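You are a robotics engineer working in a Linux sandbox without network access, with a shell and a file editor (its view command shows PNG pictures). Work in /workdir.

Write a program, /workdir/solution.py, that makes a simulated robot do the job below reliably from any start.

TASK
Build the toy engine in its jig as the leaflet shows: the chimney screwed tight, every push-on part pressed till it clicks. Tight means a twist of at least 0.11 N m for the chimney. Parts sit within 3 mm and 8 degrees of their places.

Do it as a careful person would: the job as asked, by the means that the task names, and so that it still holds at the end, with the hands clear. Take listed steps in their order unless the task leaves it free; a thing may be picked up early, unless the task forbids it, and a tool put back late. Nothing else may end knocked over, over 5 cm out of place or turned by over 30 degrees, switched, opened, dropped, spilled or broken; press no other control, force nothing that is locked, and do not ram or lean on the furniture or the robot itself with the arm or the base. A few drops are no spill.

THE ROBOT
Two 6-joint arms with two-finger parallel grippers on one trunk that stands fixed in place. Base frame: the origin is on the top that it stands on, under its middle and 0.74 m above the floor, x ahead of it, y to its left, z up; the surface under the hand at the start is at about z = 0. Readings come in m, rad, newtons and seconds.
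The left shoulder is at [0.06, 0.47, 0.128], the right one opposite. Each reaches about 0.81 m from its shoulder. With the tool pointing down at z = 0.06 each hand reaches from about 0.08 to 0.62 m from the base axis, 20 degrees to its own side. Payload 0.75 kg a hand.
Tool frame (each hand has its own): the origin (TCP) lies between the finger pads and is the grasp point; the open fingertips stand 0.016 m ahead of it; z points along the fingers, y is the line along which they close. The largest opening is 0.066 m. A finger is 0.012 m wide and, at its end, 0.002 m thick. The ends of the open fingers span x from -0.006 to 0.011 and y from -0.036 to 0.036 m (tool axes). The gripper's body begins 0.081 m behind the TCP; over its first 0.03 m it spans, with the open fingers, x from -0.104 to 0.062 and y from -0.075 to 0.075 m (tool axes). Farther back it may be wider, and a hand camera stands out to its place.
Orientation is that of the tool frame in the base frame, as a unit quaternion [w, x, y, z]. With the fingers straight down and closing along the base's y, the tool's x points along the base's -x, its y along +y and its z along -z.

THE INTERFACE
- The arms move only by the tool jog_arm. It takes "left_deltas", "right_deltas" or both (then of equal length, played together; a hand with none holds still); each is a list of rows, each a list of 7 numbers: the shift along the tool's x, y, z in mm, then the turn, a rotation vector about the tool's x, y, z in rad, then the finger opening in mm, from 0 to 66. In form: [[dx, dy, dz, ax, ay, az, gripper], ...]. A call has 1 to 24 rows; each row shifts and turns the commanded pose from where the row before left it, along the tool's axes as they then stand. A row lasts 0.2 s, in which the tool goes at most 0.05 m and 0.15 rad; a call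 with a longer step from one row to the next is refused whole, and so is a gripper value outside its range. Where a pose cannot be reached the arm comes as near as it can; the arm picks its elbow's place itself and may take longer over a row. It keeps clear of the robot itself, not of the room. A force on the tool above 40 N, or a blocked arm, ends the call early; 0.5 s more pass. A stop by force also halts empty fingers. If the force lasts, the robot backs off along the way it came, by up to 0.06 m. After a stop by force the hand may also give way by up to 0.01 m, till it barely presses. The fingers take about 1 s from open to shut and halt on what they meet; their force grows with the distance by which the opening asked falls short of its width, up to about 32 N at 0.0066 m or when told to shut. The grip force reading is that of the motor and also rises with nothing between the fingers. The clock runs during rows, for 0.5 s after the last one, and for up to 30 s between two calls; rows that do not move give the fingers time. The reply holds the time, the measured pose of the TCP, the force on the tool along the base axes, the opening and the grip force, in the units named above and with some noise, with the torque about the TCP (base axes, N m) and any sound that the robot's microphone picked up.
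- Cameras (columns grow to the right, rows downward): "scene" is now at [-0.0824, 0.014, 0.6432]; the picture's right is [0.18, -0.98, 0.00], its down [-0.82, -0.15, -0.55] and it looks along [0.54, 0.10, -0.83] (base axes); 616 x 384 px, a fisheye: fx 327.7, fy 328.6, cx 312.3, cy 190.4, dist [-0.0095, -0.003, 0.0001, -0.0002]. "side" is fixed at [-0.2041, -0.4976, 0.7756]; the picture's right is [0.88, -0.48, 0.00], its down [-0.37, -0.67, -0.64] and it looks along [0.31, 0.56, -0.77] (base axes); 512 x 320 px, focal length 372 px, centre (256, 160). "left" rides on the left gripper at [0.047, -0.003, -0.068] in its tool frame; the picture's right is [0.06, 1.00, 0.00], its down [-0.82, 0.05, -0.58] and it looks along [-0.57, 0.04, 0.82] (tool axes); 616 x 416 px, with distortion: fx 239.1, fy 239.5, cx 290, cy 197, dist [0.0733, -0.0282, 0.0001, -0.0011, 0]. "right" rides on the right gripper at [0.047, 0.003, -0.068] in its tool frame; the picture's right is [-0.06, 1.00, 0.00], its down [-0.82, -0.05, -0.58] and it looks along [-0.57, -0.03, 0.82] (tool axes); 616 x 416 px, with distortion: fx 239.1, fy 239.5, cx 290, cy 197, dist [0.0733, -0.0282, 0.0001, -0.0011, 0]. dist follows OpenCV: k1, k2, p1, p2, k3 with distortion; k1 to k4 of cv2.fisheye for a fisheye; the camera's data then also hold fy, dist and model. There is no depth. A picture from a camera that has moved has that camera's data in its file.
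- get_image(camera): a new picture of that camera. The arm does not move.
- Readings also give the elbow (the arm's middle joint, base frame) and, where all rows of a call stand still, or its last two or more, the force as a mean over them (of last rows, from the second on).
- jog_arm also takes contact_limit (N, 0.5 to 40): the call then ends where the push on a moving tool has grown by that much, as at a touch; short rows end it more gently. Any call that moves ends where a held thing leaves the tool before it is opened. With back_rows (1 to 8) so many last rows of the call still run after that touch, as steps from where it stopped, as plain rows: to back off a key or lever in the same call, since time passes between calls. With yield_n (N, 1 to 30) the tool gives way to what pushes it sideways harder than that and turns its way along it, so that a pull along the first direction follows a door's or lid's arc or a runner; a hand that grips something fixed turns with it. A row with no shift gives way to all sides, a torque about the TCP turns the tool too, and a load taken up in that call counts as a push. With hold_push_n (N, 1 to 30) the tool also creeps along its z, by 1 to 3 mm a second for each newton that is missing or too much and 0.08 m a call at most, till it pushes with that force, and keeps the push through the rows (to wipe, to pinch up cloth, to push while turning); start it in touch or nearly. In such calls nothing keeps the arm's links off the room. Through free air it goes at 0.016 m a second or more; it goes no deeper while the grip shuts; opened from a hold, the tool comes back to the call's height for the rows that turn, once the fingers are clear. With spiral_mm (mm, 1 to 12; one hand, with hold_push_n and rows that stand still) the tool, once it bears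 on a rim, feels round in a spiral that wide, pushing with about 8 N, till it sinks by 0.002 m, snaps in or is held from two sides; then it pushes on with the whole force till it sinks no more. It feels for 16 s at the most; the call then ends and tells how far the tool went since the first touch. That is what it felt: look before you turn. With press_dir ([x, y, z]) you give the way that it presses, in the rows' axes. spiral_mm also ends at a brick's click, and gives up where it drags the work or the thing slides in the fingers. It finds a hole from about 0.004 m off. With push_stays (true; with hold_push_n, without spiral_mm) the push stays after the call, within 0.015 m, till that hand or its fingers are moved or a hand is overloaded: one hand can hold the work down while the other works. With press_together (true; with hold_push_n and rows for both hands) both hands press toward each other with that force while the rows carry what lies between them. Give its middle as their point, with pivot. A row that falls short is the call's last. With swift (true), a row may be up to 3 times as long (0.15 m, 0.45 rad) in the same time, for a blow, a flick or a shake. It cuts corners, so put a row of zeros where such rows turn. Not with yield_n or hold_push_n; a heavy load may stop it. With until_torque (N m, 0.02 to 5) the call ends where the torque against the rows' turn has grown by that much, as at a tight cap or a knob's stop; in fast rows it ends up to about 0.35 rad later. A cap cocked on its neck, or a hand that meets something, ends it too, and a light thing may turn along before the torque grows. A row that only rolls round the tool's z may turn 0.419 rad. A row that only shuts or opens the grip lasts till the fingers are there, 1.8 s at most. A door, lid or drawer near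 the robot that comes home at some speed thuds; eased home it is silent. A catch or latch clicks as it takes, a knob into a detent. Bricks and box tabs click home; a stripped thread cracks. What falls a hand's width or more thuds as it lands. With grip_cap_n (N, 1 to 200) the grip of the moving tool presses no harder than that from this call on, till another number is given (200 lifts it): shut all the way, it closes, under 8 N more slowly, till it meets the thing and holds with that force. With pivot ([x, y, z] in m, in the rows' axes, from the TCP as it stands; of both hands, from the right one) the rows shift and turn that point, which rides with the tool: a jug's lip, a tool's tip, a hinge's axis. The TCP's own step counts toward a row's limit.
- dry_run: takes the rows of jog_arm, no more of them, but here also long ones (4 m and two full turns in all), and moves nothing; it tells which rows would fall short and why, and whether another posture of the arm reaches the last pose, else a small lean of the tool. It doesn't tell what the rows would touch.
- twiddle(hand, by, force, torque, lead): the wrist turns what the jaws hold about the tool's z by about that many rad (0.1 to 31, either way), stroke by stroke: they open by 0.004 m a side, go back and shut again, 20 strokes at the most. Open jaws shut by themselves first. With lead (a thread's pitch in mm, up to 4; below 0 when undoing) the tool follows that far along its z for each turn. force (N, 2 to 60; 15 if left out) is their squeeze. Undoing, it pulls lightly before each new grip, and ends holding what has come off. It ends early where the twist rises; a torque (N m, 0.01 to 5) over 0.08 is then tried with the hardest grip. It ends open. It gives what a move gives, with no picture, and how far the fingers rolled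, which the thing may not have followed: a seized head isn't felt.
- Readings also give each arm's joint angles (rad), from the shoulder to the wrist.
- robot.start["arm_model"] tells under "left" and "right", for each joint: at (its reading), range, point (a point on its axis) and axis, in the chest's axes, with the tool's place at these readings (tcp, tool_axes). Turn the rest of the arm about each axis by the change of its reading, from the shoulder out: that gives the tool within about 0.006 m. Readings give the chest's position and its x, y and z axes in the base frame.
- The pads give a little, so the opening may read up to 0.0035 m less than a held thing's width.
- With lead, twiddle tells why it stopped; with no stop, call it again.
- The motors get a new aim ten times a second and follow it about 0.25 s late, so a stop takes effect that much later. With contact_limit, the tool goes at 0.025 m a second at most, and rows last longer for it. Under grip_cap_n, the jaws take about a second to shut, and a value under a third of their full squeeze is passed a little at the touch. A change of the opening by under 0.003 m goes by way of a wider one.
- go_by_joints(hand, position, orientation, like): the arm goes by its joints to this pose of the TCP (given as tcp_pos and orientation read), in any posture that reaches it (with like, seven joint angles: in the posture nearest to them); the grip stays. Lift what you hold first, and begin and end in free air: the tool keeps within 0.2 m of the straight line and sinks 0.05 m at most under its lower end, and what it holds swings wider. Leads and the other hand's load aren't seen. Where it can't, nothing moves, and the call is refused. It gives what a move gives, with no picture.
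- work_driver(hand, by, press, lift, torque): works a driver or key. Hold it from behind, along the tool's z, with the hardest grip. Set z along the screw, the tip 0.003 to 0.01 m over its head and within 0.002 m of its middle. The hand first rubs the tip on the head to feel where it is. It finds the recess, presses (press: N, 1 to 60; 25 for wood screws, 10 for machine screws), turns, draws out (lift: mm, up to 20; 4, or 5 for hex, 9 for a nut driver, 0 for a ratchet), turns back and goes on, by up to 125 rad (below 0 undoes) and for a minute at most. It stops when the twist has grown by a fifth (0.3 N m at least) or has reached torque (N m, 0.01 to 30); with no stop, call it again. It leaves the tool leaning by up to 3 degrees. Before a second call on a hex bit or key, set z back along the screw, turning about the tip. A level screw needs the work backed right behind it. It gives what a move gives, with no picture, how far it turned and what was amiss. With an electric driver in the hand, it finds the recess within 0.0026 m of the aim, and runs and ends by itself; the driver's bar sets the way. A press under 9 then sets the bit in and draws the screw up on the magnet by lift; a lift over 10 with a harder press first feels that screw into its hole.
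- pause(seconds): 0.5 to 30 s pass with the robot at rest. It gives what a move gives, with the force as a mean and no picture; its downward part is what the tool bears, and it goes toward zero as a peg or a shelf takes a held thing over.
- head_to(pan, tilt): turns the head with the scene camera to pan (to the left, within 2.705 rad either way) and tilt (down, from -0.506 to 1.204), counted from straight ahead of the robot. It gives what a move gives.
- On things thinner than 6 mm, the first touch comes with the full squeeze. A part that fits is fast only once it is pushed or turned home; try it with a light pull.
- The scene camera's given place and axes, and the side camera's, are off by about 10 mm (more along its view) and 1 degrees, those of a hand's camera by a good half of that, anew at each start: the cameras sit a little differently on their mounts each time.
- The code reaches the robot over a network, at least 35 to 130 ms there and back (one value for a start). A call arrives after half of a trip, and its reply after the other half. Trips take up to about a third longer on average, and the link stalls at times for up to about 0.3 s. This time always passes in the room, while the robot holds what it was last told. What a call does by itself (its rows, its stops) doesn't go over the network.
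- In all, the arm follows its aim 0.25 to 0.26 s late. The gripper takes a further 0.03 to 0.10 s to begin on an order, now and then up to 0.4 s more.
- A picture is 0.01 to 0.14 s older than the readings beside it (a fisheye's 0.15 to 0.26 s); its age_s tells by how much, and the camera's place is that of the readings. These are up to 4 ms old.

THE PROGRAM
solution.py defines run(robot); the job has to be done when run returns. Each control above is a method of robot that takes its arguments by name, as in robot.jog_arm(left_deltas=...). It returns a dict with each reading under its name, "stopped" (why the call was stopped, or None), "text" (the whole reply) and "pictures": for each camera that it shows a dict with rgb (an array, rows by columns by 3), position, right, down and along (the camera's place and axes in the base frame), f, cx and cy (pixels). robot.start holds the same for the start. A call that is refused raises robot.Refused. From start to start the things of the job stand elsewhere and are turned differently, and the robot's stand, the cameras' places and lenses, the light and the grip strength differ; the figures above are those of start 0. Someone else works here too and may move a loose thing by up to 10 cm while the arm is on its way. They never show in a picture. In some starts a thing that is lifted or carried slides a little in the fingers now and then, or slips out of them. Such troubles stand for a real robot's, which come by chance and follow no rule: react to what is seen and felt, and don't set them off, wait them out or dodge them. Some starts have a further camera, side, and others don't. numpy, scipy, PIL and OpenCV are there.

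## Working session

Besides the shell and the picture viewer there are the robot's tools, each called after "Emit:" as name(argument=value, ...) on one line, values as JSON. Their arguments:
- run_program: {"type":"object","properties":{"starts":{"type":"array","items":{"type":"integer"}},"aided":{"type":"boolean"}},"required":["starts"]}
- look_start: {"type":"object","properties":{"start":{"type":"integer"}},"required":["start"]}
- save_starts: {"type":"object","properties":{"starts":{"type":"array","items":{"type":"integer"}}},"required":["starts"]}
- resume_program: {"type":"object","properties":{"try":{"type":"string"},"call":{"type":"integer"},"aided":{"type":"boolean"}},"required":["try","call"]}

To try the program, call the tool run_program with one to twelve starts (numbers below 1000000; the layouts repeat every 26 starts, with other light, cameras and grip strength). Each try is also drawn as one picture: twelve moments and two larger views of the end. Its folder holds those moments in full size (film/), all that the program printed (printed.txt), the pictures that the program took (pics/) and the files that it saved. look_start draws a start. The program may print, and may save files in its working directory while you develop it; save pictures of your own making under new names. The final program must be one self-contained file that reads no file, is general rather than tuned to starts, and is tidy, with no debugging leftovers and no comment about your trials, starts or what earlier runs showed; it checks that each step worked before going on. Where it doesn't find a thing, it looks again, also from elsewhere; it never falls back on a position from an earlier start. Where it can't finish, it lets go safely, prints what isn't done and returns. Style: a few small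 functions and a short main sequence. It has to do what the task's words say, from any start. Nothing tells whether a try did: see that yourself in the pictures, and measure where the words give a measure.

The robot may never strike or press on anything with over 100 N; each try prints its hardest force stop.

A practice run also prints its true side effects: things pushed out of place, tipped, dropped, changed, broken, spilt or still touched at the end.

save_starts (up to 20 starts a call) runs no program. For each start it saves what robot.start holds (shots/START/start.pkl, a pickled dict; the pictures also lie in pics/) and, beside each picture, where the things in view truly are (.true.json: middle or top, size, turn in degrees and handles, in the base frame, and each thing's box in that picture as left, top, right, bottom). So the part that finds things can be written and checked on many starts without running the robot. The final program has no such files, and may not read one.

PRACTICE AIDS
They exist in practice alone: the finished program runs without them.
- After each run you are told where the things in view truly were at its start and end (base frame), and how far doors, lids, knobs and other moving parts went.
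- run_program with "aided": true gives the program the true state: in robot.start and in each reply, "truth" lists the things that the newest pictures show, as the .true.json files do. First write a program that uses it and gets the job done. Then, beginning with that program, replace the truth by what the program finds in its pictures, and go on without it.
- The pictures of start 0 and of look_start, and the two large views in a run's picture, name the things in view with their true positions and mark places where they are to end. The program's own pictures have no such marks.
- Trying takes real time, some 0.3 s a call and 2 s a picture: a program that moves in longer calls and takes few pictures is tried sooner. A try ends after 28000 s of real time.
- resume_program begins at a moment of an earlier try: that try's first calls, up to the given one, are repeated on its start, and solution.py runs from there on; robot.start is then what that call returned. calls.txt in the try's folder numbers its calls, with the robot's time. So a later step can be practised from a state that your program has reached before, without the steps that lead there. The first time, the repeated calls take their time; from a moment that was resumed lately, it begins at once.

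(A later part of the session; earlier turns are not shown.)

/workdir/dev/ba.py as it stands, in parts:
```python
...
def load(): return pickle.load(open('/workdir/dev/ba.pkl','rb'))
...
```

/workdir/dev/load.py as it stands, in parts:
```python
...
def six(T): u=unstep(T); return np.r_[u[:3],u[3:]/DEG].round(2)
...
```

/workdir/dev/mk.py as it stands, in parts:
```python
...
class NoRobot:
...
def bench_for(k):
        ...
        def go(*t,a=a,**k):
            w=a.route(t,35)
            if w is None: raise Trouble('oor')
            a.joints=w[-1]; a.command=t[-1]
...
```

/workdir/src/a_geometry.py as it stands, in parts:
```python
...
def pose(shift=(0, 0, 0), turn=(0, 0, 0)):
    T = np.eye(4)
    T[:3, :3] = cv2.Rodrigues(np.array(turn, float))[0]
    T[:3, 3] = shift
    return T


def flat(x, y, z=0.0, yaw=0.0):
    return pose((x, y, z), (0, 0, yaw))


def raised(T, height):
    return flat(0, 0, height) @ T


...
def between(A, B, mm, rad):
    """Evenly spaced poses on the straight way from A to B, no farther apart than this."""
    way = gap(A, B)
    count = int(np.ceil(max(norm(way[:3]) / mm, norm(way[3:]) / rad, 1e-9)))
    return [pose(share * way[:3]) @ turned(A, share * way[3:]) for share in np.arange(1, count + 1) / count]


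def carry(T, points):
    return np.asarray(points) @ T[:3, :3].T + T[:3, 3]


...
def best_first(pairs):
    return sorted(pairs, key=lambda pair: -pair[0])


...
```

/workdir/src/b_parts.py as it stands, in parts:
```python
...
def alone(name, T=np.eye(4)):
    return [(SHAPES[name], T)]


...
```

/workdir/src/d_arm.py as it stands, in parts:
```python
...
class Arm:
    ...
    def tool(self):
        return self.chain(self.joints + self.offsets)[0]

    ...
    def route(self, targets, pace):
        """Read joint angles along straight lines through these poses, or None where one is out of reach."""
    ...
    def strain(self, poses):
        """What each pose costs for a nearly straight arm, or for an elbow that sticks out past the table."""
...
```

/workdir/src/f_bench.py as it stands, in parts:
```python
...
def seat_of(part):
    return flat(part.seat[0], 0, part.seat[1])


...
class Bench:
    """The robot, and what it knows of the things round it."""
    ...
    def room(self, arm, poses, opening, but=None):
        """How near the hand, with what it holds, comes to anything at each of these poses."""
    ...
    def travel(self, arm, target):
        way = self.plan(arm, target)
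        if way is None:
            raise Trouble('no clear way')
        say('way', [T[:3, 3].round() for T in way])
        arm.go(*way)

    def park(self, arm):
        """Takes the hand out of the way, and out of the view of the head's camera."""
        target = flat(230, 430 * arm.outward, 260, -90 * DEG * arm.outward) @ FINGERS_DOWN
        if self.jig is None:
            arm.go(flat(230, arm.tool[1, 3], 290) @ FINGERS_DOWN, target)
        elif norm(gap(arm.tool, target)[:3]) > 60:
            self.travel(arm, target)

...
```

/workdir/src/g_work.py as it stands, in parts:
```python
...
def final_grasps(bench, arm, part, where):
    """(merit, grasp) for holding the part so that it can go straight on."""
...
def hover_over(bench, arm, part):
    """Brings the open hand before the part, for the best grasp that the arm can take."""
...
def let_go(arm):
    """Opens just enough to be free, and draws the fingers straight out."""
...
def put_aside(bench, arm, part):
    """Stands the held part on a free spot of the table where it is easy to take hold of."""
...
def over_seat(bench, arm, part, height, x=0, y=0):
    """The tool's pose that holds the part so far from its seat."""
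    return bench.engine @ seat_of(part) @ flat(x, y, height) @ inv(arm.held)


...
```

```bash
cd /workdir && cat src/g_work.py dev/hooks.py dev/build.py dev/load.py dev/mk.py dev/plan1.py
```

```text
# ---------------------------------------------------------------- picking up and putting down

# A way to take hold of a part: the part's pose, the tool's pose in its frame, its width between the fingers,
# and whether it can be put on like that.
Grasp = namedtuple('Grasp', 'part tool width final')
JAWS = np.array(list(product((-2, 2.3, 6.5), np.arange(-60, 60.1), range(-8, 17, 4))))


def final_tool(part, lean):
    """The tool's pose in the part's frame as it puts the part on; the chimney is held on the wrist's axis."""
    (x, z), facing = part.hold, np.pi * (part in BODY)
    tool = pose((x, 0, z + abs(lean) / 15), lean * DEG * Y) @ flat(0, 0, 0, facing) @ FINGERS_DOWN @ inv(PAD)
    return tool @ flat(PAD[0, 3] * (part.name == 'chimney'), 0)


def final_grasps(bench, arm, part, where):
    """(merit, grasp) for holding the part so that it can go straight on."""
    for (rank, lean), T in product(enumerate(part.leans), where @ twins(part.name)):
        tool, seat = final_tool(part, lean), bench.engine @ seat_of(part)
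        turn = gap(seat @ tool, T @ tool)[3:]
        if tilt_of(T @ tool @ FINGERS_DOWN) < 35 * DEG and abs(T[2, 1]) < 0.35:
            strain = arm.strain([raised(seat @ tool, part.hover + 8)])[0]
            yield 25 - 2 * rank - strain - 6 * norm(turn[:2]) - 30 * abs(T[2, 1]) - abs(turn[2]), Grasp(T, tool, part.width, True)


def other_grasps(part, where):
    """(merit, grasp) for holding the part anyhow, to stand it elsewhere: the more from its top the better."""
    where = max(where @ twins(part.name), key=lambda T: T[2, 2] - 2 * abs(T[2, 1]))
    middle, lowest = carry(where, middle_of(part.name)), carry(where, SHAPES[part.name].corners)[:, 2].min()
    for across, lean in product([*where[:3, :3].T, *-where[:3, :3].T], (0, -15, 15, -30, 30, -39, 44)):
        down = unit(across * across[2] - Z)
        if abs(across[2]) < 0.5:
            T = framed(middle / 1000, np.cross(across, down), across, down) @ pose(turn=-lean * DEG * Y)
            tool = inv(where) @ T @ flat(0, 0, min(10, (middle[2] - lowest - 3 - abs(lean) / 12) / -T[2, 2])) @ inv(PAD)
            inside = JAWS[clearance(carry(tool, JAWS), alone(part.name), 1) < 0.5, 1]
            if len(inside) and np.ptp(inside) < 59:
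                slant = tilt_of(tool @ FINGERS_DOWN) / DEG
                tool = tool @ flat(0, (inside.min() + inside.max()) / 2)
                yield -abs(lean) / 10 - slant / 10 - max(slant - 40, 0) / 2, Grasp(where, tool, np.ptp(inside), False)


def cramp(bench, arm, T, opening, part):
    """How awkward it is for the hand to come to this pose along its fingers."""
    poses = [T, T @ flat(0, 0, -35), T @ flat(0, 0, -70), raised(T, 50)]
    return arm.strain(poses).max() + max(10 - bench.room(arm, poses, min(opening, 66), part).min(), 0) ** 2 / 2


def hover_over(bench, arm, part):
    """Brings the open hand before the part, for the best grasp that the arm can take."""
    grasps = best_first([*final_grasps(bench, arm, part, bench.loose[part]), *other_grasps(part, bench.loose[part])])
    grasps = best_first((merit - cramp(bench, arm, grasp.part @ grasp.tool, grasp.width + 12, part), grasp) for merit, grasp in grasps)
    for merit, grasp in [pair for pair in grasps if pair[0] > -120][:12]:
        T, arm.opening = grasp.part @ grasp.tool, min(grasp.width + 12, 66)
        way = bench.plan(arm, T @ flat(0, 0, -70), [flat(x, y, -2) @ T for x, y in ((4, 4), (4, -4), (-4, -4), (-4, 4))])
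        say('grasp', merit, grasp.final, grasp.width, six(grasp.tool @ FINGERS_DOWN), way and [T[:3, 3].round() for T in way])
        if way:
            arm.go(*way)
            bench.loose[part] = grasp.part
            return grasp
    raise Trouble('the hand cannot get at it')


def see_loose(bench, view, part, mm):
    """Sets the loose part's pose from a picture; tells whether it shows there."""
    where, tilt = bench.loose[part], 2 * mm if part in bench.fallen else 0.4
    doubt = doubt_at(where, pose(carry(where, middle_of(part.name))), (mm, mm, 1 + tilt / 3), (tilt, tilt, mm))
    fit = Fit(view, alone(part.name), inv(view.pose) @ where, doubt, seen_from(view, bench.others(part)))
    bench.loose[part] = view.pose @ fit.pose
    say('see', part.name, fit.quality, fit.count, six(inv(where) @ bench.loose[part]))
    return fit.quality > 0.35


def look_again(bench, view, part):
    """Takes a better explanation of the picture, if there is one near where the part was thought to lie."""
    where = bench.loose[part]
    rest = np.argmax([((where @ twins(part.name))[:, 2, :3] @ R[2, :3]).max() for R in rests(part.name)])
    twin = max(where @ twins(part.name), key=lambda T: T[2, :3] @ rests(part.name)[rest][2, :3])
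    score, T = looks(part.name, rest).judge(view, flat(*twin[:2, 3], 0, yaw_of(twin @ inv(rests(part.name)[rest]))))
    found = best_first([(1.1 * score, T @ rests(part.name)[rest]), *bench.spot(view, part, where[:3, 3], 110)])
    say('near', score, [(round(score, 2), six(inv(where) @ T).round()) for score, T in found[:2]])
    if found[0][0] > 0.08:
        bench.loose[part] = min(found[0][1] @ twins(part.name), key=lambda T: norm(gap(where, T)[3:]))


def reach_for(bench, arm, part):
    """Follows the part to where it now lies, till the hand stands before it; gives the grasp."""
    for _ in range(5):
        if part not in bench.loose:
            bench.survey(part)
        grasp, view = hover_over(bench, arm, part), arm.look()
        if part not in SLOTS or part in bench.fallen:
            look_again(bench, view, part)
        if not see_loose(bench, view, part, 3):
            del bench.loose[part]
            bench.fallen.add(part)
        elif norm(gap(grasp.part, bench.loose[part]).reshape(2, 3) / ((10,), (8 * DEG,))).max() < 1:
            return grasp
    raise Trouble('it is not where it seemed to be')


def pick(bench, arm, part):
    """Picks the part up; tells whether it is held so that it can go on."""
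    grasp = reach_for(bench, arm, part)
    depth = min(-carry(inv(grasp.tool @ PAD), SHAPES[part.name].corners)[:, 2].min(), 32)
    for back in (depth + 8, 0):
        T = bench.loose[part] @ grasp.tool
        arm.go(T @ flat(0, 0, -back - 2), pace=10)
        arm.ease(T @ flat(0, 0, -back), (1, 1, 1))
        if back and not see_loose(bench, arm.look(), part, 1.5):
            raise Trouble('it has been moved')
    shift = gap(inv(grasp.tool), inv(arm.tool) @ bench.loose[part])[:3]
    arm.grip(0)
    say('gripped', arm.gap, shift)
    if not -4.5 < arm.gap - grasp.width < 3:
        raise Trouble('the fingers missed it')
    del bench.loose[part]
    arm.held = pose(shift * (1, 0, 1)) @ inv(grasp.tool)
    arm.go(raised(arm.tool, 30), pace=8)
    see_held(bench, arm, arm.look(), 1.5)
    return grasp.final


def see_held(bench, arm, view, slack):
    """Sets the held part's pose in the hand from a picture; it may have slid by about slack mm, or by much more."""
    fits = []
    for mm in (slack, 5):
        doubt = doubt_at(arm.held, PAD, (mm, 0.4, mm), (0.4, 1.5 * mm, 0.4))
        fits.append(Fit(view, alone(bench.todo[0].name), inv(arm.mount) @ arm.held, doubt, seen_from(view, bench.others()), mm > 0.5))
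        if fits[0].quality > 0.6:
            break
    fit = fits[-1] if fits[-1].quality > fits[0].quality + 0.08 else fits[0]
    say('held', [round(fit.quality, 2) for fit in fits], six(inv(arm.held) @ arm.mount @ fit.pose))
    if fit.quality < 0.3:
        raise Trouble('it does not show in the hand')
    arm.held = arm.mount @ fit.pose


def let_go(arm):
    """Opens just enough to be free, and draws the fingers straight out."""
    arm.send([arm.joints] * 2)
    arm.held = None
    arm.grip(arm.gap + 4.5)
    start = arm.tool
    arm.go(start @ flat(0, 0, -18), pace=4, free=False)
    arm.go(start @ flat(0, 0, -40), pace=6)
    arm.opening = min(arm.gap + 16, 66)
    arm.go(start @ flat(0, 0, -55), pace=12)


def ways_to_stand(arm, part):
    """(merit, pose) for the held part at the origin: as near to upright as the hand's slant allows."""
    held = max(arm.held @ twins(part.name), key=lambda T: -T[2, 2])
    slant, corners = tilt_of(FINGERS_DOWN @ held), SHAPES[part.name].corners
    axis = unit(np.cross(inv(held)[:3, 2], -Z))
    for left, yaw in product({max(slant - most * DEG, 0) for most in (38, 44, 60, 75)}, (0, -25, 25, -90, 90, 180)):
        T = flat(0, 0, 0, yaw * DEG) @ pose(turn=left * axis)
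        T = raised(T, -carry(T, corners)[:, 2].min())
        drop = max(8 - carry(T @ inv(held), HAND)[:, 2].min(), 0)
        heading = (T @ twins(part.name))[:, 0, 0].max()
        yield 8 * heading - left / DEG / 4 - drop / 2, raised(T, drop), held


def put_aside(bench, arm, part):
    """Stands the held part on a free spot of the table where it is easy to take hold of."""
    corners, side, spots = SHAPES[part.name].points[::15], 1 if part in BODY else -1, []
    for (merit, T, held), x, y in product(ways_to_stand(arm, part), range(130, 300, 30), range(-120, 160, 30)):
        where = bench.jig @ flat(side * x, y) @ T
        points = carry(where, corners)
        inside = -(points[:, :2] @ bench.table[:, :2].T + bench.table[:, 2]).max()
        crowding = 30 - min(clearance(points, bench.others()).min(), inside - 15)
        spots.append((merit - crowding - arm.strain([where @ inv(held)])[0] - norm(gap(arm.tool, where)[:2]) / 100, where))
    spots = [(merit - cramp(bench, arm, where @ inv(held), arm.gap + 5, part)
              - min(cramp(bench, arm, flat(*where[:2, 3], 0, yaw_of(bench.jig)) @ rests(part.name)[0] @ final_tool(part, lean),
                          part.width + 12, part) for lean in part.leans[:2]), where) for merit, where in best_first(spots)[:250]]
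    for merit, where in best_first(spots)[:12]:
        way = bench.plan(arm, raised(where @ inv(held), 25), [where @ inv(held)])
        say('spot', merit, six(where), bool(way))
        if way:
            arm.held = held
            arm.go(*way)
            see_held(bench, arm, arm.look(), 1)
            arm.go(raised(where @ inv(arm.held), 8), pace=5)
            arm.go(raised(where @ inv(arm.held), 1), pace=3)
            if carry(where, corners)[:, 2].min() < 4:
                arm.push(3)
            bench.loose[part] = flat(*where[:2, 3], 0, yaw_of(where)) @ rests(part.name)[0]
            (bench.fallen.add if tilt_of(where) > 10 * DEG else bench.fallen.discard)(part)
            return let_go(arm)
    raise Trouble('there is no free spot for it')


# ---------------------------------------------------------------- putting the parts on

def see_engine(bench, view, mm, hidden_by):
    """Sets the engine's pose, as this hand finds it, from a picture."""
    group = bench.built + alone('jig', flat(0, 0, -BED))
    fit = Fit(view, group, inv(view.pose) @ bench.engine, doubt_at(bench.engine, view.pose, mm, 0.25), seen_from(view, hidden_by), mm > 1)
    say('engine', fit.quality, fit.count, np.sqrt(np.diag(fit.doubt))[:3], six(inv(bench.engine) @ view.pose @ fit.pose))
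    if fit.quality > 0.35:
        bench.engine = view.pose @ fit.pose


def sight(bench, arm, part, mm):
    view = arm.look()
    see_held(bench, arm, view, mm / 1.5)
    see_engine(bench, view, mm, alone(part.name, arm.tool @ arm.held))


def over_seat(bench, arm, part, height, x=0, y=0):
    """The tool's pose that holds the part so far from its seat."""
    return bench.engine @ seat_of(part) @ flat(x, y, height) @ inv(arm.held)


def off_seat(bench, part, T):
    """The shift (mm) and turn (degrees) of a part at T from its seat."""
    return unstep(inv(bench.engine @ seat_of(part)) @ T) / (1, 1, 1, DEG, DEG, DEG)


def seated(off):
    return norm(off[:3]) < 2.4 and norm(off[3:]) < 5


def line_up(bench, arm, part):
    """Brings the part over its seat, looking first from beside it, where it hides less of the engine."""
    aside = 32 * np.sign(bench.jig[:2, 1] @ bench.jig[:2, 3])
    bench.travel(arm, over_seat(bench, arm, part, part.hover + 8, y=aside + 10 * np.sign(aside)))
    arm.go(over_seat(bench, arm, part, part.hover, y=aside), pace=5)
    sight(bench, arm, part, 2)
    arm.go(over_seat(bench, arm, part, part.hover), pace=6)
    arm.ease(over_seat(bench, arm, part, part.hover), (1, 1, 3))
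    sight(bench, arm, part, 0.7)
    for height in np.arange(part.hover - 8, part.entry + 3, -8):
        arm.go(over_seat(bench, arm, part, height), pace=4)


def lower(bench, arm, part, x, y):
    """Lowers the part onto its seat and presses it, harder and harder while it goes in; gives the height left."""
    def left():
        return off_seat(bench, part, arm.tool @ arm.held)[2]

    arm.ease(over_seat(bench, arm, part, part.entry + 3, x, y))
    sight(bench, arm, part, 0.6)
    arm.ease(over_seat(bench, arm, part, part.entry, x, y))
    say('entry', off_seat(bench, part, arm.tool @ arm.held))
    arm.clicked = False
    for height in (part.entry - 2.5, *np.arange(part.entry - 5, -1, -7)):
        arm.go(over_seat(bench, arm, part, height, x, y), pace=3, free=False)
        say('down', height, off_seat(bench, part, arm.tool @ arm.held))
        if left() > height + 7:
            break
    for force in (4, 8, 12, 16, 20):
        arm.push(force)
        say('push', force, off_seat(bench, part, arm.tool @ arm.held), arm.reply.get(arm.side + '_mean force'))
        home = arm.clicked if part.clicks else left() < (5.5 if part.name == 'chimney' else 1.2)
        if force > 4 and (home or left() > part.entry - 3):
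            break
    arm.send([arm.joints] * 3)


def insert(bench, arm, part):
    """Tries till the part is home, each time lifting it and aiming a little elsewhere."""
    for x, y in ((0, 0), (0, 0), (0.8, 0), (-0.8, 0), (0, 0.8), (0, -0.8)):
        lower(bench, arm, part, x, y)
        sight(bench, arm, part, 1.2)
        off = off_seat(bench, part, arm.tool @ arm.held)
        say('relaxed', off, arm.clicked)
        if arm.clicked or (not part.clicks and seated(off - np.r_[0, 0, 4 * (part.name == 'chimney'), 0, 0, 0])):
            return
        arm.go(raised(arm.tool, part.entry + 8 - off[2]), pace=4, free=False)
    raise Trouble('it does not go in')


def screw_down(bench, arm, part):
    """Turns the chimney that stands on its stud, stroke by stroke, till it is tight."""
    roll, place = np.eye(6)[5], (arm.tool @ arm.held)[:3, 3]
    x, y, _ = unit(place * (1, 1, 0)) + unit((place - arm.pivots[0]) * (1, 1, 0))
    arm.held = None
    for stroke in range(24):
        arm.grip(40)
        start = flat(*place + (part.hold[1] + 16 - min(0.3 * stroke, 4)) * Z, np.arctan2(y, x) + 70 * DEG) @ FINGERS_DOWN
        arm.go(start)
        arm.ease(start, (0.7, 0.7, 2))
        arm.grip(0)
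        if abs(arm.gap - part.width) > 4.5:
            raise Trouble('the fingers missed it')
        arm.push(4)
        aim = arm.aim
        free = arm.send([aim + roll * angle for angle in np.arange(0.06, 2.1, 0.06)], until_torque=0.12)
        say('stroke', stroke, free, arm.gap, gap(start, arm.tool)[:3], arm.twist)
        twists = [0, 0]
        while not free and len(twists) < 25:
            arm.send([arm.aim + 0.03 * roll] * 2)
            twists.append(arm.twist)
            if min(twists[-2:]) > 0.22:
                say(np.array(twists))
                return
    raise Trouble('it does not get tight')


def check_seat(bench, arm, part):
    """Looks whether the part, let go, sits in its place."""
    view, expected = arm.look(), bench.engine @ seat_of(part)
    see_engine(bench, view, 1.2, alone(part.name, expected))
    expected = bench.engine @ seat_of(part)
    fit = Fit(view, alone(part.name), inv(view.pose) @ expected, spread((1.5, 1.5, 2), 1.5), seen_from(view, bench.others()))
    off = off_seat(bench, part, view.pose @ fit.pose)
    say('SEAT', part.name, fit.quality, off)
    if fit.quality < 0.3 or not seated(off):
        raise Trouble('it does not sit right')
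# dev-only: logging, overlays, checkpoints
import re
LOG=open('log.txt','a'); CALLS=[0]; PICS=[]; T0=time.time(); RESUME=None; CLOCK=[0]; STOP_AFTER=None
def say(*a): print('[%d]'%CALLS[0],*[np.round(x,2) if isinstance(x,(float,np.floating)) else re.sub(r'array\(|np.float64\(|\)| {2,}',' ',str(x)) for x in a],file=LOG,flush=True)
class Counting:
    def __init__(s,r): s.r=r; s.start=r.start; s.Refused=r.Refused; s.last=None
    def __getattr__(s,n):
        def call(**k):
            CALLS[0]+=1; r=getattr(s.r,n)(**k); s.last=r; CLOCK[0]=r.get('clock',CLOCK[0])
            extra=[l for l in r.get('text','').split('\n') if l.strip() and not re.match(r"(clock|(left|right)_(tcp_pos|orientation|wrist_force|mean force|torque|finger_gap|gripper_force|joint angles|elbow)|chest|head pan|(left|right) joints allow|truth|truly)",l)] if n!='get_image' else []
            extra=[l[:170] for l in extra if not l.startswith(('stops so far','hardest press'))]
            if extra and (n!='dry_run' or 'short' in r['text']): say('  >>',n,extra)
            if n=='get_image' and 'truth' in r: PICT[0]=r['truth']
            return r
        return call
PICT=[None]
_View=View.__init__; _Fit=Fit.__init__
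def _vinit(s,p):
    _View(s,p); s.rec=dict(call=CALLS[0],pic={**p,'rgb':cv2.imencode('.png',p['rgb'])[1]},fits=[],truth=PICT[0]); PICS.append(s.rec)
def _finit(s,view,group,guess,doubt,others=(),*a,**k):
    _Fit(s,view,group,guess,doubt,others,*a,**k); view.rec.update(pose=view.pose,fingers=pack(view.fingers))
    view.rec['fits'].append(dict(group=pack(group),guess=guess,doubt=doubt,others=pack(others),pose=s.pose,quality=s.quality,pixels=getattr(getattr(s,'edges',0),'pixels',None),hits=getattr(s,'hits',None)))
View.__init__=_vinit; Fit.__init__=_finit
def dump(): pickle.dump(PICS,open('views.pkl','wb'))
ALL=WORKS+BODY
def checkpoint(b):
    st={k:(pack(v) if k in('fixtures','built') else {ALL.index(p):T for p,T in v.items()} if k=='loose' else [ALL.index(p) for p in v] if k in('todo','fallen') else v) for k,v in vars(b).items() if k not in('robot','arms')}
    st['arms']=[{k:v for k,v in vars(a).items() if k not in('robot','reply')} for a in b.arms]
    pickle.dump((CALLS[0],st),open('ck_%d.pkl'%CALLS[0],'wb')); say('CHECKPOINT before',b.todo[0].name,'real %d cpu %d sim %d'%(time.time()-T0,time.process_time(),CLOCK[0])); dump()
    if STOP_AFTER is not None and len(b.built)>=STOP_AFTER: raise Trouble('dev stop')
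def restore(b,robot,path):
    CALLS[0],st=pickle.load(open(glob.glob('/workdir/runs/%s*/ck_%d.pkl'%path)[0],'rb')); b.robot=robot; b.arms=[]
    for d in st.pop('arms'): a=Arm.__new__(Arm); vars(a).update(d); a.robot=robot; b.arms.append(a)
    for k,v in st.items(): setattr(b,k,unpack(v) if k in('fixtures','built') else {ALL[p]:T for p,T in v.items()} if k=='loose' else [ALL[p] for p in v] if k=='todo' else {ALL[p] for p in v} if k=='fallen' else v)
_run=run
def run(robot):
    global get_ready
    robot=Counting(robot)
    if RESUME: Bench.__init__=lambda b,r: restore(b,r,RESUME); get_ready=lambda b: None
    try: _run(robot)
    finally: say('END real %d cpu %d sim %d'%(time.time()-T0,time.process_time(),CLOCK[0])); dump()
# build.py dev [RUN CALL] [stop=N] | final
import sys,glob,re
a=sys.argv[1:]
if a[0]=='dev':
    s="for f in ('load','hooks'): exec(open('/workdir/dev/%s.py'%f).read())\n"
    for x in a[1:]:
        if x.startswith('stop='): s+='STOP_AFTER=%s\n'%x[5:]
    r=[x for x in a[1:] if '=' not in x]
    if r: s+="RESUME=(%r,%s)\n"%tuple(r)
else:
    s=''.join(open(f).read() for f in sorted(glob.glob('/workdir/src/*.py')))
    s=re.sub(r'^ *(say|checkpoint)\(.*\n','',s,flags=re.M)
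open('/workdir/solution.py','w').write(s)
# loads the sources as one namespace
import sys,pickle,json,os,glob,time
os.environ["OMP_NUM_THREADS"]="1";os.environ["OPENBLAS_NUM_THREADS"]="1"
sys.path[:0]=['/workdir/dev']
def say(*a): pass
for _f in sorted(glob.glob('/workdir/src/*.py')): exec(compile(open(_f).read(),_f,'exec'))
cv2.setNumThreads(1)
np.set_printoptions(precision=2,suppress=True,linewidth=200)
from sheet import sheet,lab
TRUE={'engine chassis':'chassis','geared wheelset':'geared wheelset','plain wheelset':'wheelset','engine motor':'motor','ballast weight':'weight','green boiler':'boiler','green cell':'cell','red footplate':'footplate','chimney':'chimney','yellow dome':'dome','headlamp':'headlamp','blue cab':'cab','cab roof':'roof','coal bunker':'bunker','engine leaflet':'leaflet'}
def truth_poses(tr):
    out={}
    for t in (tr['things'] if isinstance(tr,dict) else tr):
        n=TRUE.get(t['name'])
        if n:
            c=np.array(t['centre'])*1000; T=flat(c[0],c[1],c[2] if 'wheel' in n else c[2]-t['size'][2]*500,t['yaw']*DEG)
            out[n]=T@flat(6.5,0) if n=='chassis' else T
    return out
def overlay(view,edges_list,s=2,crop=None,gamma=1):
    im=(255*(view.rgb.clip(0,255)/255)**gamma).astype(np.uint8)[:,:,::-1]
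    im=cv2.resize(im,None,fx=s,fy=s,interpolation=cv2.INTER_CUBIC)
    for e in edges_list:
        if len(e.points)==0: continue
        off,cl=e.match(1.0)
        for p,o,c in zip(e.pixels,off,cl):
            col=(0,255,0) if abs(o)<.8 and c>.3 else (255,0,255)
            q=((p+.5)*s-.5).round().astype(int); cv2.rectangle(im,tuple(q),tuple(q+(s>2.5)),col,-1)
    if crop is not None: x0,x1,y0,y1=(np.array(crop)*s).astype(int); im=im[y0:y1,x0:x1]
    return im
def six(T): u=unstep(T); return np.r_[u[:3],u[3:]/DEG].round(2)
class Fake:
    def __init__(s,start): s.start=start
    def get_image(s,camera): return {'pictures':{camera:s.pic}}
def replay(arm,e):
    arm.note(e['read']); arm.robot.pic=e['pic']; return arm.look()
NAME={id(v):k for k,v in SHAPES.items()}
def pack(g): return [(NAME.get(id(s),'?'),T) for s,T in g]
def unpack(g): return [(SHAPES[n],T) for n,T in g]
def views(run):
    V=pickle.load(open(glob.glob('/workdir/runs/%s*/views.pkl'%run)[0],'rb'))
    for v in V: v['pic']['rgb']=cv2.imdecode(v['pic']['rgb'],1)
    return V
def view_of(r):
    v=View(r['pic']); v.pose=r.get('pose',v.pose); v.fingers=unpack(r.get('fingers',[])); return v
def wrap(angle): return (angle + np.pi) % (2 * np.pi) - np.pi
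exec(open('/workdir/dev/lay.py').read().split("if __name__")[0])
class NoRobot:
    def __init__(s,k): s.start=pickle.load(open('/workdir/shots/%d/start.pkl'%k,'rb'))
    def dry_run(s,**k): return {'text':''}
def put(a,T): a.joints=a.route([T],100)[-1]; a.command=T; a.sag=0*a.sag
def bench_for(k):
    b=Bench(NoRobot(k)); T=layout(k); G=T['geared wheelset']; rack=flat(*G[:2,3],0,yaw_of(G)); b.jig=rack@flat(240,25); b.engine=raised(b.jig,BED)
    b.fixtures+=alone('jig',b.jig)+alone('rack',rack)+(alone('leaflet',T['leaflet']) if 'leaflet' in T else [])
    b.table=ConvexHull(carry(b.jig,[(x,y,0) for x in (-620,900) for y in (-215,470)])[:,:2]).equations
    for p in WORKS+BODY: b.loose[p]=rack@flat(SLOTS[p],0,RACK) if p in SLOTS else T[p.name]
    for a in b.arms:
        a.elbow_room=max(carry(b.jig,[(-620,0,0),(900,0,0)])[:,1]*a.outward)-470-85
        put(a,flat(230,430*a.outward,260,-90*DEG*a.outward)@FINGERS_DOWN)
        def go(*t,a=a,**k):
            w=a.route(t,35)
            if w is None: raise Trouble('oor')
            a.joints=w[-1]; a.command=t[-1]
        a.go=go; a.send=lambda *x,**k: True; a.look=lambda: None
    return b
exec(open('/workdir/dev/mk.py').read())
see_held=lambda *a: None
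LAST=[]
def say(*a): LAST.append(a)
for k in map(int,sys.argv[1].split(',')):
    b=bench_for(k); o=[]; t=time.time()
    for p in list(b.todo):
        idle,a=sorted(b.arms,key=lambda arm:(arm.pivots[0]@b.jig[:3,0])*(1 if p in BODY else -1))
        try:
            for i in range(3):
                g=hover_over(b,a,p); m=LAST[-1][1]; a.go(g.part@g.tool); a.gap=g.width; a.opening=0; a.held=inv(g.tool); del b.loose[p]; a.go(raised(a.tool,30))
                if m<15: o.append('%s %s%d l%d'%(p.name[:5],'F' if g.final else 'x',m,tilt_of(g.part@g.tool@FINGERS_DOWN)/DEG))
                if g.final: break
                put_aside(b,a,p); o.append('>(%d,%d) %d'%(*b.loose[p][:2,3],LAST[-1][1]))
            b.travel(a,over_seat(b,a,p,p.hover+8,y=42*np.sign(b.jig[:2,1]@b.jig[:2,3]))); a.go(over_seat(b,a,p,0)); let_go(a)
        except Trouble as e: o.append('%s FAIL %s'%(p.name,e)); a.held=None; b.loose.pop(p,0)
        b.built+=alone(p.name,seat_of(p)); b.todo.remove(p)
    print(k,'%ds'%(time.time()-t),'; '.join(o),flush=True)
```

```bash
cd /workdir && cat dev/lay.py && cat > dev/plan2.py <<'EOF'
exec(open('/workdir/dev/mk.py').read())
def say(*a): print(*a)
k=int(sys.argv[1]); b=bench_for(k)
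print('jig',six(b.jig)); 
for p,T in b.loose.items(): print(p.name,six(T))
for a in b.arms:
    print(a.side,a.elbow_room,a.strain([a.tool]),a.pivots.round())
p=b.todo[int(sys.argv[2])]
idle,a=sorted(b.arms,key=lambda arm:(arm.pivots[0]@b.jig[:3,0])*(1 if p in BODY else -1))
for m,g in final_grasps(b,a,p,b.loose[p]):
    T=g.part@g.tool; poses=[T, T @ flat(0, 0, -35), T @ flat(0, 0, -70), raised(T, 50)]
    print(round(m),six(T@FINGERS_DOWN),a.strain(poses),b.room(a,poses,min(66,g.width+12),p))
try: hover_over(b,a,p)
except Trouble as e: print(e)
EOF
python dev/plan2.py 24 0; python dev/plan2.py 16 0
```

```text
exec(open('/workdir/dev/load.py').read())
def layout(s):
    T={}
    for f in sorted(glob.glob('/workdir/shots/%d/pics/*.true.json'%s)): T.update(truth_poses(json.load(open(f))))
    return T
if __name__=='__main__':
  for s in range(26):
    T=layout(s); o=[]
    for n,P in T.items():
        if 'wheel' in n or n=='leaflet': continue
        r=min(norm(P[:2,3]-(60,470)),norm(P[:2,3]-(60,-470))); p=norm(P[:2,3])
        if r<200 or p<170 or r>520: o.append('%s(%d,%d,%d) r%d p%d'%(n,P[0,3],P[1,3],yaw_of(P)/DEG,r,p))
    print(s,len(T),'; '.join(o))
jig [115. -30.   0.   0.   0. -90.]
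chassis [ 10.55 172.52   0.5   -0.    -0.   -94.  ]
geared wheelset [ 90. 210.  26.   0.   0. -90.]
wheelset [ 90. 262.  26.   0.   0. -90.]
wheelset [ 90. 158.  26.   0.   0. -90.]
motor [252.    9.    0.5  -0.   -0.  -93. ]
weight [273. 162.   0.   0.   0. -88.]
cell [113. 334.   0.   0.   0. -72.]
footplate [  -3.  -288.     0.5   -0.    -0.  -104. ]
boiler [  17.  -124.     0.5    0.     0.   -79. ]
chimney [ 269.  -156.     0.5   -0.    -0.   -93. ]
dome [ 131. -228.    0.    0.    0.  -87.]
headlamp [ 151. -285.    0.    0.    0.  -90.]
bunker [ 279. -336.    0.   -0.   -0. -127.]
cab [ 206. -377.    0.   -0.   -0. -105.]
roof [ 265. -262.    0.    0.    0.  -65.]
left 35.0 [30.74] [[ 60. 470.  80.]
 [ 60. 470. 128.]
 [100. 470. 431.]
 [299. 469. 412.]
 [398. 469. 403.]
 [397. 469. 298.]]
right 375.0 [0.] [[  60. -470.   80.]
 [  60. -470.  128.]
 [  15. -489.  430.]
 [ 184. -417.  508.]
 [ 269. -380.  547.]
 [ 268. -381.  442.]]
25 [ 10.39 170.22  20.5   -0.    -0.   -94.  ] [0. 0. 0. 0.] [ 3.91 15.55 28.45 20.46]
23 [ 10.19 167.48  20.52   8.2    7.65 -93.74] [0. 0. 0. 0.] [  1.58  -4.45 -10.42   1.58]
9 [ 10.01 164.9   20.08  16.39  15.28 -92.95] [0. 0. 0. 0.] [-20.68 -25.79 -25.63 -20.68]
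-185 [  9.88 163.    19.41  22.92  21.38 -91.94] [0. 0. 0. 0.] [-23.26 -25.78 -16.27 -23.26]
17 [ 10.58 173.03  21.32  -8.2   -7.65 -93.74] [0.   0.   2.01 0.  ] [ 4.24 15.71 30.   20.37]
grasp 6.410686893987009 True 40 [ 2.3  0.  20.   0.  -0.   0. ] None
grasp -1.6702001651691951 True 40 [ -0.51   0.    20.82   0.   -10.     0.  ] None
grasp -20.92977942496901 False 40.0 [ -8.8   0.   19.   -0.    0.  180. ] None
grasp -21.381775048553838 False 40.0 [-4.2 -0.  19.   0.  -0.   0. ] None
grasp -25.16298392567886 False 40.0 [ -6.52   0.    20.3   23.49   0.   178.46] None
grasp -92.45429323336845 False 41.0 [ -6.48  -0.5   20.3    0.   -15.     0.  ] None
the hand cannot get at it
jig [85. 30.  0.  0.  0. 90.]
chassis [ 189.  -223.5    0.5    0.     0.    90. ]
geared wheelset [ 110. -210.   26.    0.    0.   90.]
wheelset [ 110. -262.   26.    0.    0.   90.]
wheelset [ 110. -158.   26.    0.    0.   90.]
motor [-67.  -86.    0.5   0.    0.   87. ]
weight [  52. -198.    0.    0.    0.   82.]
cell [  19. -328.    0.    0.    0.  106.]
footplate [243.  156.    0.5   0.    0.   86. ]
boiler [158.  205.    0.5   0.    0.   75. ]
chimney [ 81.  243.    0.5   0.    0.  100. ]
dome [ 31. 176.   0.   0.   0.  66.]
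headlamp [-104.  266.    0.    0.    0.   97.]
bunker [-92. 324.   0.   0.   0.  74.]
cab [230. 367.   0.   0.   0.  77.]
roof [-63. 159.   0.   0.   0.  65.]
left 375.0 [0.] [[ 60. 470.  80.]
 [ 60. 470. 128.]
 [ 46. 469. 434.]
 [233. 477. 504.]
 [326. 481. 540.]
 [325. 481. 435.]]
right 35.0 [30.76] [[  60. -470.   80.]
 [  60. -470.  128.]
 [ 100. -470.  431.]
 [ 299. -470.  412.]
 [ 398. -469.  403.]
 [ 397. -469.  298.]]
25 [ 189.  -221.2   20.5    0.    -0.    90. ] [0. 0. 0. 0.] [ 2.48 15.06 30.   19.37]
23 [ 189.   -218.46   20.52   -7.85    7.85   89.75] [0. 0. 0. 0.] [ 2.31 14.3  28.69 19.37]
14 [ 189.   -215.87   20.08  -15.69   15.69   89.  ] [0. 0. 0. 0.] [ 3.56 14.1  28.5  19.37]
-162 [ 189.   -213.96   19.41  -21.95   21.95   88.04] [0. 0. 0. 0.] [ 4.29 14.63 28.5  18.21]
17 [ 189.   -224.01   21.32    7.85   -7.85   89.75] [ 0.    0.   17.5   0.18] [ 3.89 15.25 30.   20.19]
grasp -3.2641941050437175 True 40 [ 2.3  0.  20.   0.  -0.   0. ] None
grasp -6.5796853793073105 True 40 [ 5.04  0.   20.02  0.   10.    0.  ] None
grasp -6.682651993335725 True 40 [ 7.63  0.   19.58  0.   20.    0.  ] None
grasp -19.161605459873584 True 40 [ -0.51   0.    20.82   0.   -10.     0.  ] None
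grasp -30.90189349112429 False 40.0 [  -8.8    0.    19.    -0.    -0.  -180. ] None
grasp -30.901893491124515 False 40.0 [-4.2  0.  19.   0.  -0.   0. ] None
grasp -33.90189349112429 False 40.0 [  -6.52    0.     20.3   -23.49   -0.   -178.46] None
grasp -35.56493475898443 False 40.0 [-2.08  0.   19.11  0.   15.    0.  ] None
grasp -41.701893491124295 False 40.0 [  -1.71   -0.     19.77  -67.43   -0.   -166.89] None
grasp -41.73268249893217 False 40.0 [ 1.11  0.   17.24 -0.   39.    0.  ] None
grasp -43.12209047328036 False 40.0 [  -3.96    0.     20.51  -46.59   -0.   -173.87] None
grasp -48.351939252488656 False 40.0 [ 0.03  0.   18.21  0.   30.    0.  ] None
the hand cannot get at it
```

View /workdir/start0/pics/000_side.png

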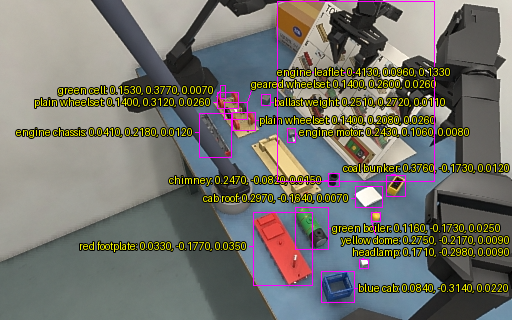

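```bash
cd /workdir && ls shots/16/pics shots/24/pics && python - <<'EOF'
import cv2,glob,numpy as np,pickle
ims=[]
for k in (16,24):
    row=[cv2.resize(cv2.imread(f),(616,384)) for f in sorted(glob.glob('shots/%d/pics/*.png'%k)) if 'scene' in f or 'side' in f]
    while len(row)<2: row.append(np.zeros_like(row[0]))
    ims.append(np.hstack(row))
cv2.imwrite('pics/t.png',np.vstack(ims))
for k in range(26):
    s=pickle.load(open('shots/%d/start.pkl'%k,'rb')); print(k,np.round(s['left_tcp_pos'],2),np.round(s['right_tcp_pos'],2))
EOF
```

```text
shots/16/pics:
000_left.json
000_left.png
000_left.true.json
000_right.json
000_right.png
000_right.true.json
000_scene.json
000_scene.png
000_scene.true.json
000_side.json
000_side.png
000_side.true.json

shots/24/pics:
000_left.json
000_left.png
000_left.true.json
000_right.json
000_right.png
000_right.true.json
000_scene.json
000_scene.png
000_scene.true.json
000_side.json
000_side.png
000_side.true.json
0 [0.35 0.06 0.24] [ 0.28 -0.21  0.31]
1 [0.33 0.13 0.22] [ 0.37 -0.2   0.22]
2 [0.43 0.31 0.22] [ 0.35 -0.06  0.22]
3 [0.35 0.03 0.22] [ 0.42 -0.36  0.24]
4 [0.33 0.12 0.22] [ 0.31 -0.17  0.27]
5 [0.32 0.14 0.22] [ 0.33 -0.14  0.25]
6 [0.29 0.01 0.22] [ 0.3  -0.29  0.29]
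7 [0.35 0.06 0.22] [ 0.33 -0.25  0.25]
8 [0.32 0.16 0.22] [ 0.33 -0.12  0.26]
9 [0.34 0.1  0.25] [ 0.37 -0.2   0.22]
10 [0.37 0.19 0.22] [ 0.27 -0.09  0.22]
11 [0.34 0.09 0.22] [ 0.38 -0.27  0.22]
12 [0.28 0.06 0.27] [ 0.33 -0.25  0.28]
13 [0.34 0.08 0.22] [ 0.34 -0.24  0.26]
14 [0.34 0.08 0.24] [ 0.36 -0.22  0.22]
15 [0.33 0.12 0.25] [ 0.32 -0.15  0.22]
16 [0.32 0.48 0.34] [ 0.4  -0.47  0.2 ]
17 [0.33 0.12 0.25] [ 0.36 -0.21  0.22]
18 [0.32 0.15 0.22] [ 0.33 -0.12  0.22]
19 [0.35 0.04 0.22] [ 0.3  -0.18  0.26]
20 [0.29 0.01 0.22] [ 0.31 -0.28  0.3 ]
21 [0.28 0.05 0.27] [ 0.3  -0.19  0.25]
22 [0.29 0.02 0.22] [ 0.34 -0.24  0.27]
23 [0.35 0.03 0.22] [ 0.34 -0.24  0.24]
24 [0.4  0.47 0.2 ] [ 0.27 -0.38  0.35]
25 [0.35 0.05 0.22] [ 0.33 -0.26  0.29]
```

View /workdir/pics/t.png

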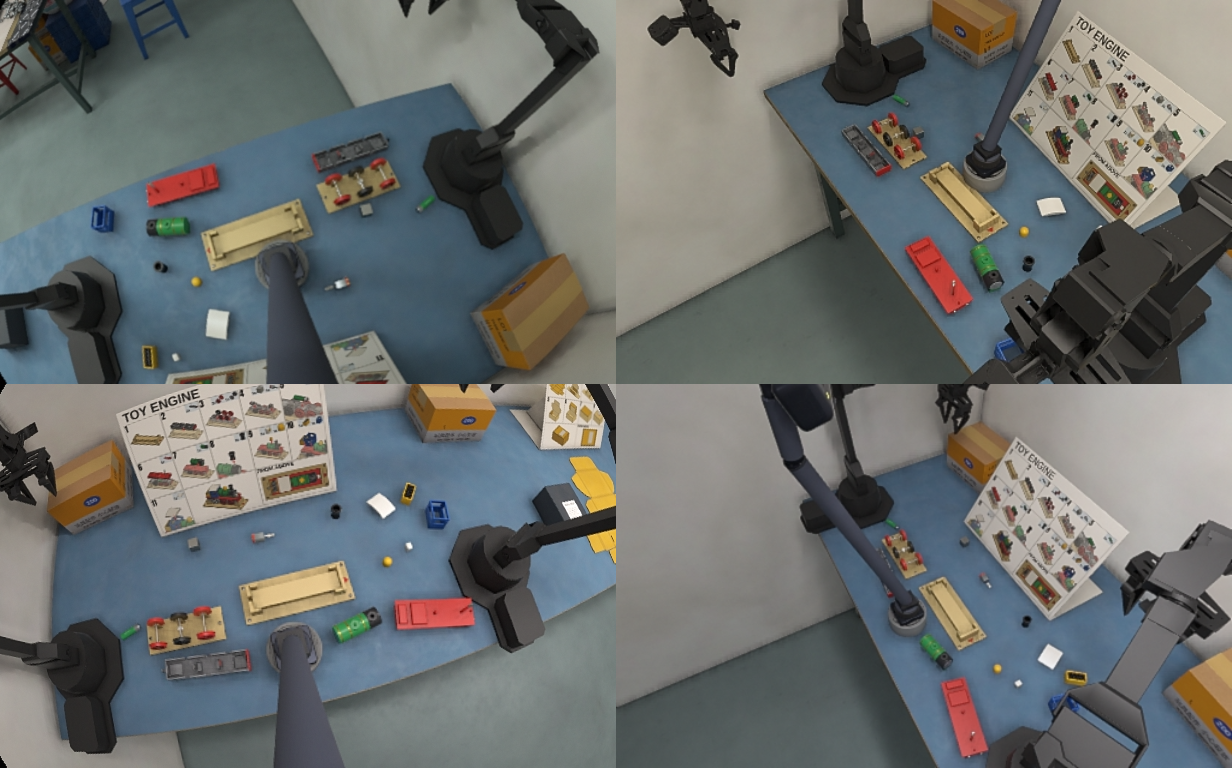

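```bash
cd /workdir && python - <<'EOF'
import re
p='src/f_bench.py'; s=open(p).read()
s=s.replace("target = flat(230, 430 * arm.outward, 260, -90 * DEG * arm.outward) @ FINGERS_DOWN","target = flat(250, 440 * arm.outward, 140, -90 * DEG * arm.outward) @ FINGERS_DOWN")
s=s.replace("arm.go(flat(230, arm.tool[1, 3], 290) @ FINGERS_DOWN, target)","arm.go(flat(240, arm.tool[1, 3], 200) @ FINGERS_DOWN, target)")
open(p,'w').write(s)
p='dev/mk.py'; s=open(p).read()
s=s.replace("flat(230,430*a.outward,260,","flat(250,440*a.outward,140,")
open(p,'w').write(s)
EOF
cat > dev/t4.py <<'EOF'
exec(open('/workdir/dev/mk.py').read())
for k in (0,2,6,24,16):
    b=Bench(NoRobot(k))
    for a in b.arms:
        t=flat(250, 440 * a.outward, 140, -90 * DEG * a.outward) @ FINGERS_DOWN
        way=[a.tool,flat(240, a.tool[1, 3], 200) @ FINGERS_DOWN,t]
        poses=[T for p,q in zip(way,way[1:]) for T in between(p,q,15,.12)]
        js=a.route(way[1:],15)
        el=[]
        for j in js:
            T=np.eye(4)
            for axis,pivot,angle in list(zip(a.axes,a.pivots,j-a.rest))[:2]: T=T@pose(pivot,axis*angle)@pose(-pivot)
            el.append(carry(T,a.pivots[2])[1]*a.outward-470)
        print(k,a.side,max(el))
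EOF
python dev/t4.py; python dev/plan1.py 24 & python dev/plan1.py 6; wait
```

```text
0 left 37.16548875081469
0 right 39.20667484081997
2 left 43.0597287940069
2 right 36.8661889465709
6 left 36.82423030515537
6 right 41.49594526112503
24 left 15.190878349278307
24 right 43.54324083892868
16 left 15.188040861915283
16 right 15.206349390866535
24 32s chass F6 l0; cell F-4 l25; cell FAIL oor
6 44s headl x-2 l14; >(135,-230) 7; headl x0 l0; >(135,-230) 7
```

```bash
cd /workdir && cat > dev/plan3.py <<'EOF'
exec(open('/workdir/dev/mk.py').read())
see_held=lambda *a: None
def say(*a): print(*a)
k=int(sys.argv[1]); b=bench_for(k); n=int(sys.argv[2])
for p in list(b.todo)[:n]: b.built+=alone(p.name,seat_of(p)); b.todo.remove(p); del b.loose[p]
p=b.todo[0]; print(p.name,six(b.loose[p]))
idle,a=sorted(b.arms,key=lambda arm:(arm.pivots[0]@b.jig[:3,0])*(1 if p in BODY else -1))
print(a.limits)
for i in range(3):
    fg=best_first(final_grasps(b,a,p,b.loose[p]))
    for m,g in fg[:6]:
        T=g.part@g.tool; poses=[T, T @ flat(0, 0, -35), T @ flat(0, 0, -70), raised(T, 50)]
        print('  ',round(m),six(T@FINGERS_DOWN),a.strain(poses),b.room(a,poses,min(66,g.width+12),p))
    g=hover_over(b,a,p); a.go(g.part@g.tool); print(a.joints); a.gap=g.width; a.opening=0; a.held=inv(g.tool); del b.loose[p]; a.go(raised(a.tool,30))
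    if g.final: break
    put_aside(b,a,p)
b.travel(a,over_seat(b,a,p,p.hover+8,y=42*np.sign(b.jig[:2,1]@b.jig[:2,3]))); print(a.joints); a.go(over_seat(b,a,p,0)); print(a.joints);let_go(a)
EOF
python dev/plan3.py 24 6; python dev/plan3.py 6 11
```

```text
cell [113. 334.   0.   0.   0. -72.]
[[-3.05  3.05]
 [-1.82  1.22]
 [ 0.03  3.11]
 [-3.05  3.05]
 [-1.83  2.2 ]
 [-3.05  3.05]]
   25 [113.71 331.81  19.5   -0.    -0.   -72.  ] [inf inf inf inf] [ 4.36  6.74 14.24  9.82]
   23 [114.56 329.2   19.52   6.28   8.65 -71.81] [16.52   inf   inf   inf] [17.7  28.12 30.   25.66]
   21 [114.95 332.22  19.43  -5.19   3.77 -71.93] [inf inf inf inf] [ 4.35  7.72 16.14  9.87]
   21 [112.47 331.41  19.43   5.19  -3.77 -71.93] [inf inf inf inf] [ 4.02  6.43 14.33  9.55]
   19 [115.8  329.61  19.46   1.1   12.41 -72.26] [10.22   inf   inf   inf] [18.85 28.74 30.   25.55]
   19 [113.31 328.8   19.46  11.44   4.87 -71.21] [15.21   inf   inf   inf] [17.29 27.94 30.   25.11]
grasp -4.589146000407429 True 14 [ 7.13  0.   19.21  0.   18.    0.  ] [array([250., 440., 140.]), array([258., 377., 111.]), array([145., 314.,  82.]), array([145., 314.,  82.])]
[ 0.94 -0.08  2.53  0.21  1.1  -0.5 ]
way [array([119., 328.,  75.]), array([198., 144.,  81.]), array([157., -40.,  87.]), array([157., -40.,  87.])]
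[ 1.4   0.97  0.5  -0.06  1.98 -0.18]
[ 1.47  0.92  0.72 -0.03  1.82 -0.1 ]
headlamp [ 140. -267.    0.    0.    0.  -66.]
[[-3.05  3.05]
 [-1.82  1.22]
 [ 0.03  3.11]
 [-3.05  3.05]
 [-1.83  2.2 ]
 [-3.05  3.05]]
   25 [ 142.16 -271.85   20.16   19.87  -12.9   112.66] [0. 0. 0. 0.] [-0.89  0.24 24.19 13.83]
grasp -2.9999999999999996 False 15.0 [ -0.25  -0.5   20.3    0.   -15.     0.  ] [array([ 250., -440.,  140.]), array([ 191., -345.,  114.]), array([ 132., -250.,   88.]), array([ 132., -250.,   88.])]
[ 1.34 -0.03  2.41 -0.19  0.98  2.61]
spot 7.62756070466249 [ 135. -230.    0.    0.    0.  -90.] True
   25 [ 135.   -235.31   20.16   15.69  -15.69   89.  ] [0. 0. 0. 0.] [11.53 20.66 24.94 30.  ]
grasp 25.0 True 14 [  5.31   0.    20.16  31.26   0.   177.27] None
grasp 0.0 False 12.0 [  0.4  -2.3  19.   -0.   -0.  -90. ] None
grasp 0.0 False 14.0 [ 2.7 -0.  19.   0.  -0.  -0. ] [array([ 134., -216.,   74.]), array([ 135., -224.,   82.]), array([ 135., -233.,   89.]), array([ 135., -233.,   89.])]
[ 1.26 -0.07  2.43  0.    0.78  2.83]
spot 7.9729999988241715 [ 135. -230.    0.    0.    0.  -90.] True
   25 [ 135.   -235.31   20.16   15.69  -15.69   89.  ] [0. 0. 0. 0.] [11.53 20.66 24.94 30.  ]
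grasp 25.0 True 14 [  5.31   0.    20.16  31.26   0.   177.27] [array([ 135., -233.,   75.]), array([ 135., -246.,   80.]), array([ 135., -259.,   86.]), array([ 135., -259.,   86.])]
[ 1.15 -0.25  2.67  0.35  0.42 -0.72]
way [array([ 135., -235.,  120.]), array([ 187., -102.,  120.]), array([207., -64., 120.]), array([207., -64., 112.])]
[ 1.16  0.12  1.87  0.18  0.85 -0.51]
[ 1.27  0.13  1.99  0.16  0.69 -0.41]Traceback (most recent call last):
  File "/workdir/dev/plan3.py", line 17, in <module>
    b.travel(a,over_seat(b,a,p,p.hover+8,y=42*np.sign(b.jig[:2,1]@b.jig[:2,3]))); print(a.joints); a.go(over_seat(b,a,p,0)); print(a.joints);let_go(a)
                                                                                                                                             ~~~~~~^^^
  File "/workdir/src/g_work.py", line 149, in let_go
    arm.go(start @ flat(0, 0, -55), pace=12)
    ~~~~~~^^^^^^^^^^^^^^^^^^^^^^^^^^^^^^^^^^
  File "<string>", line 16, in go
Trouble: oor
```

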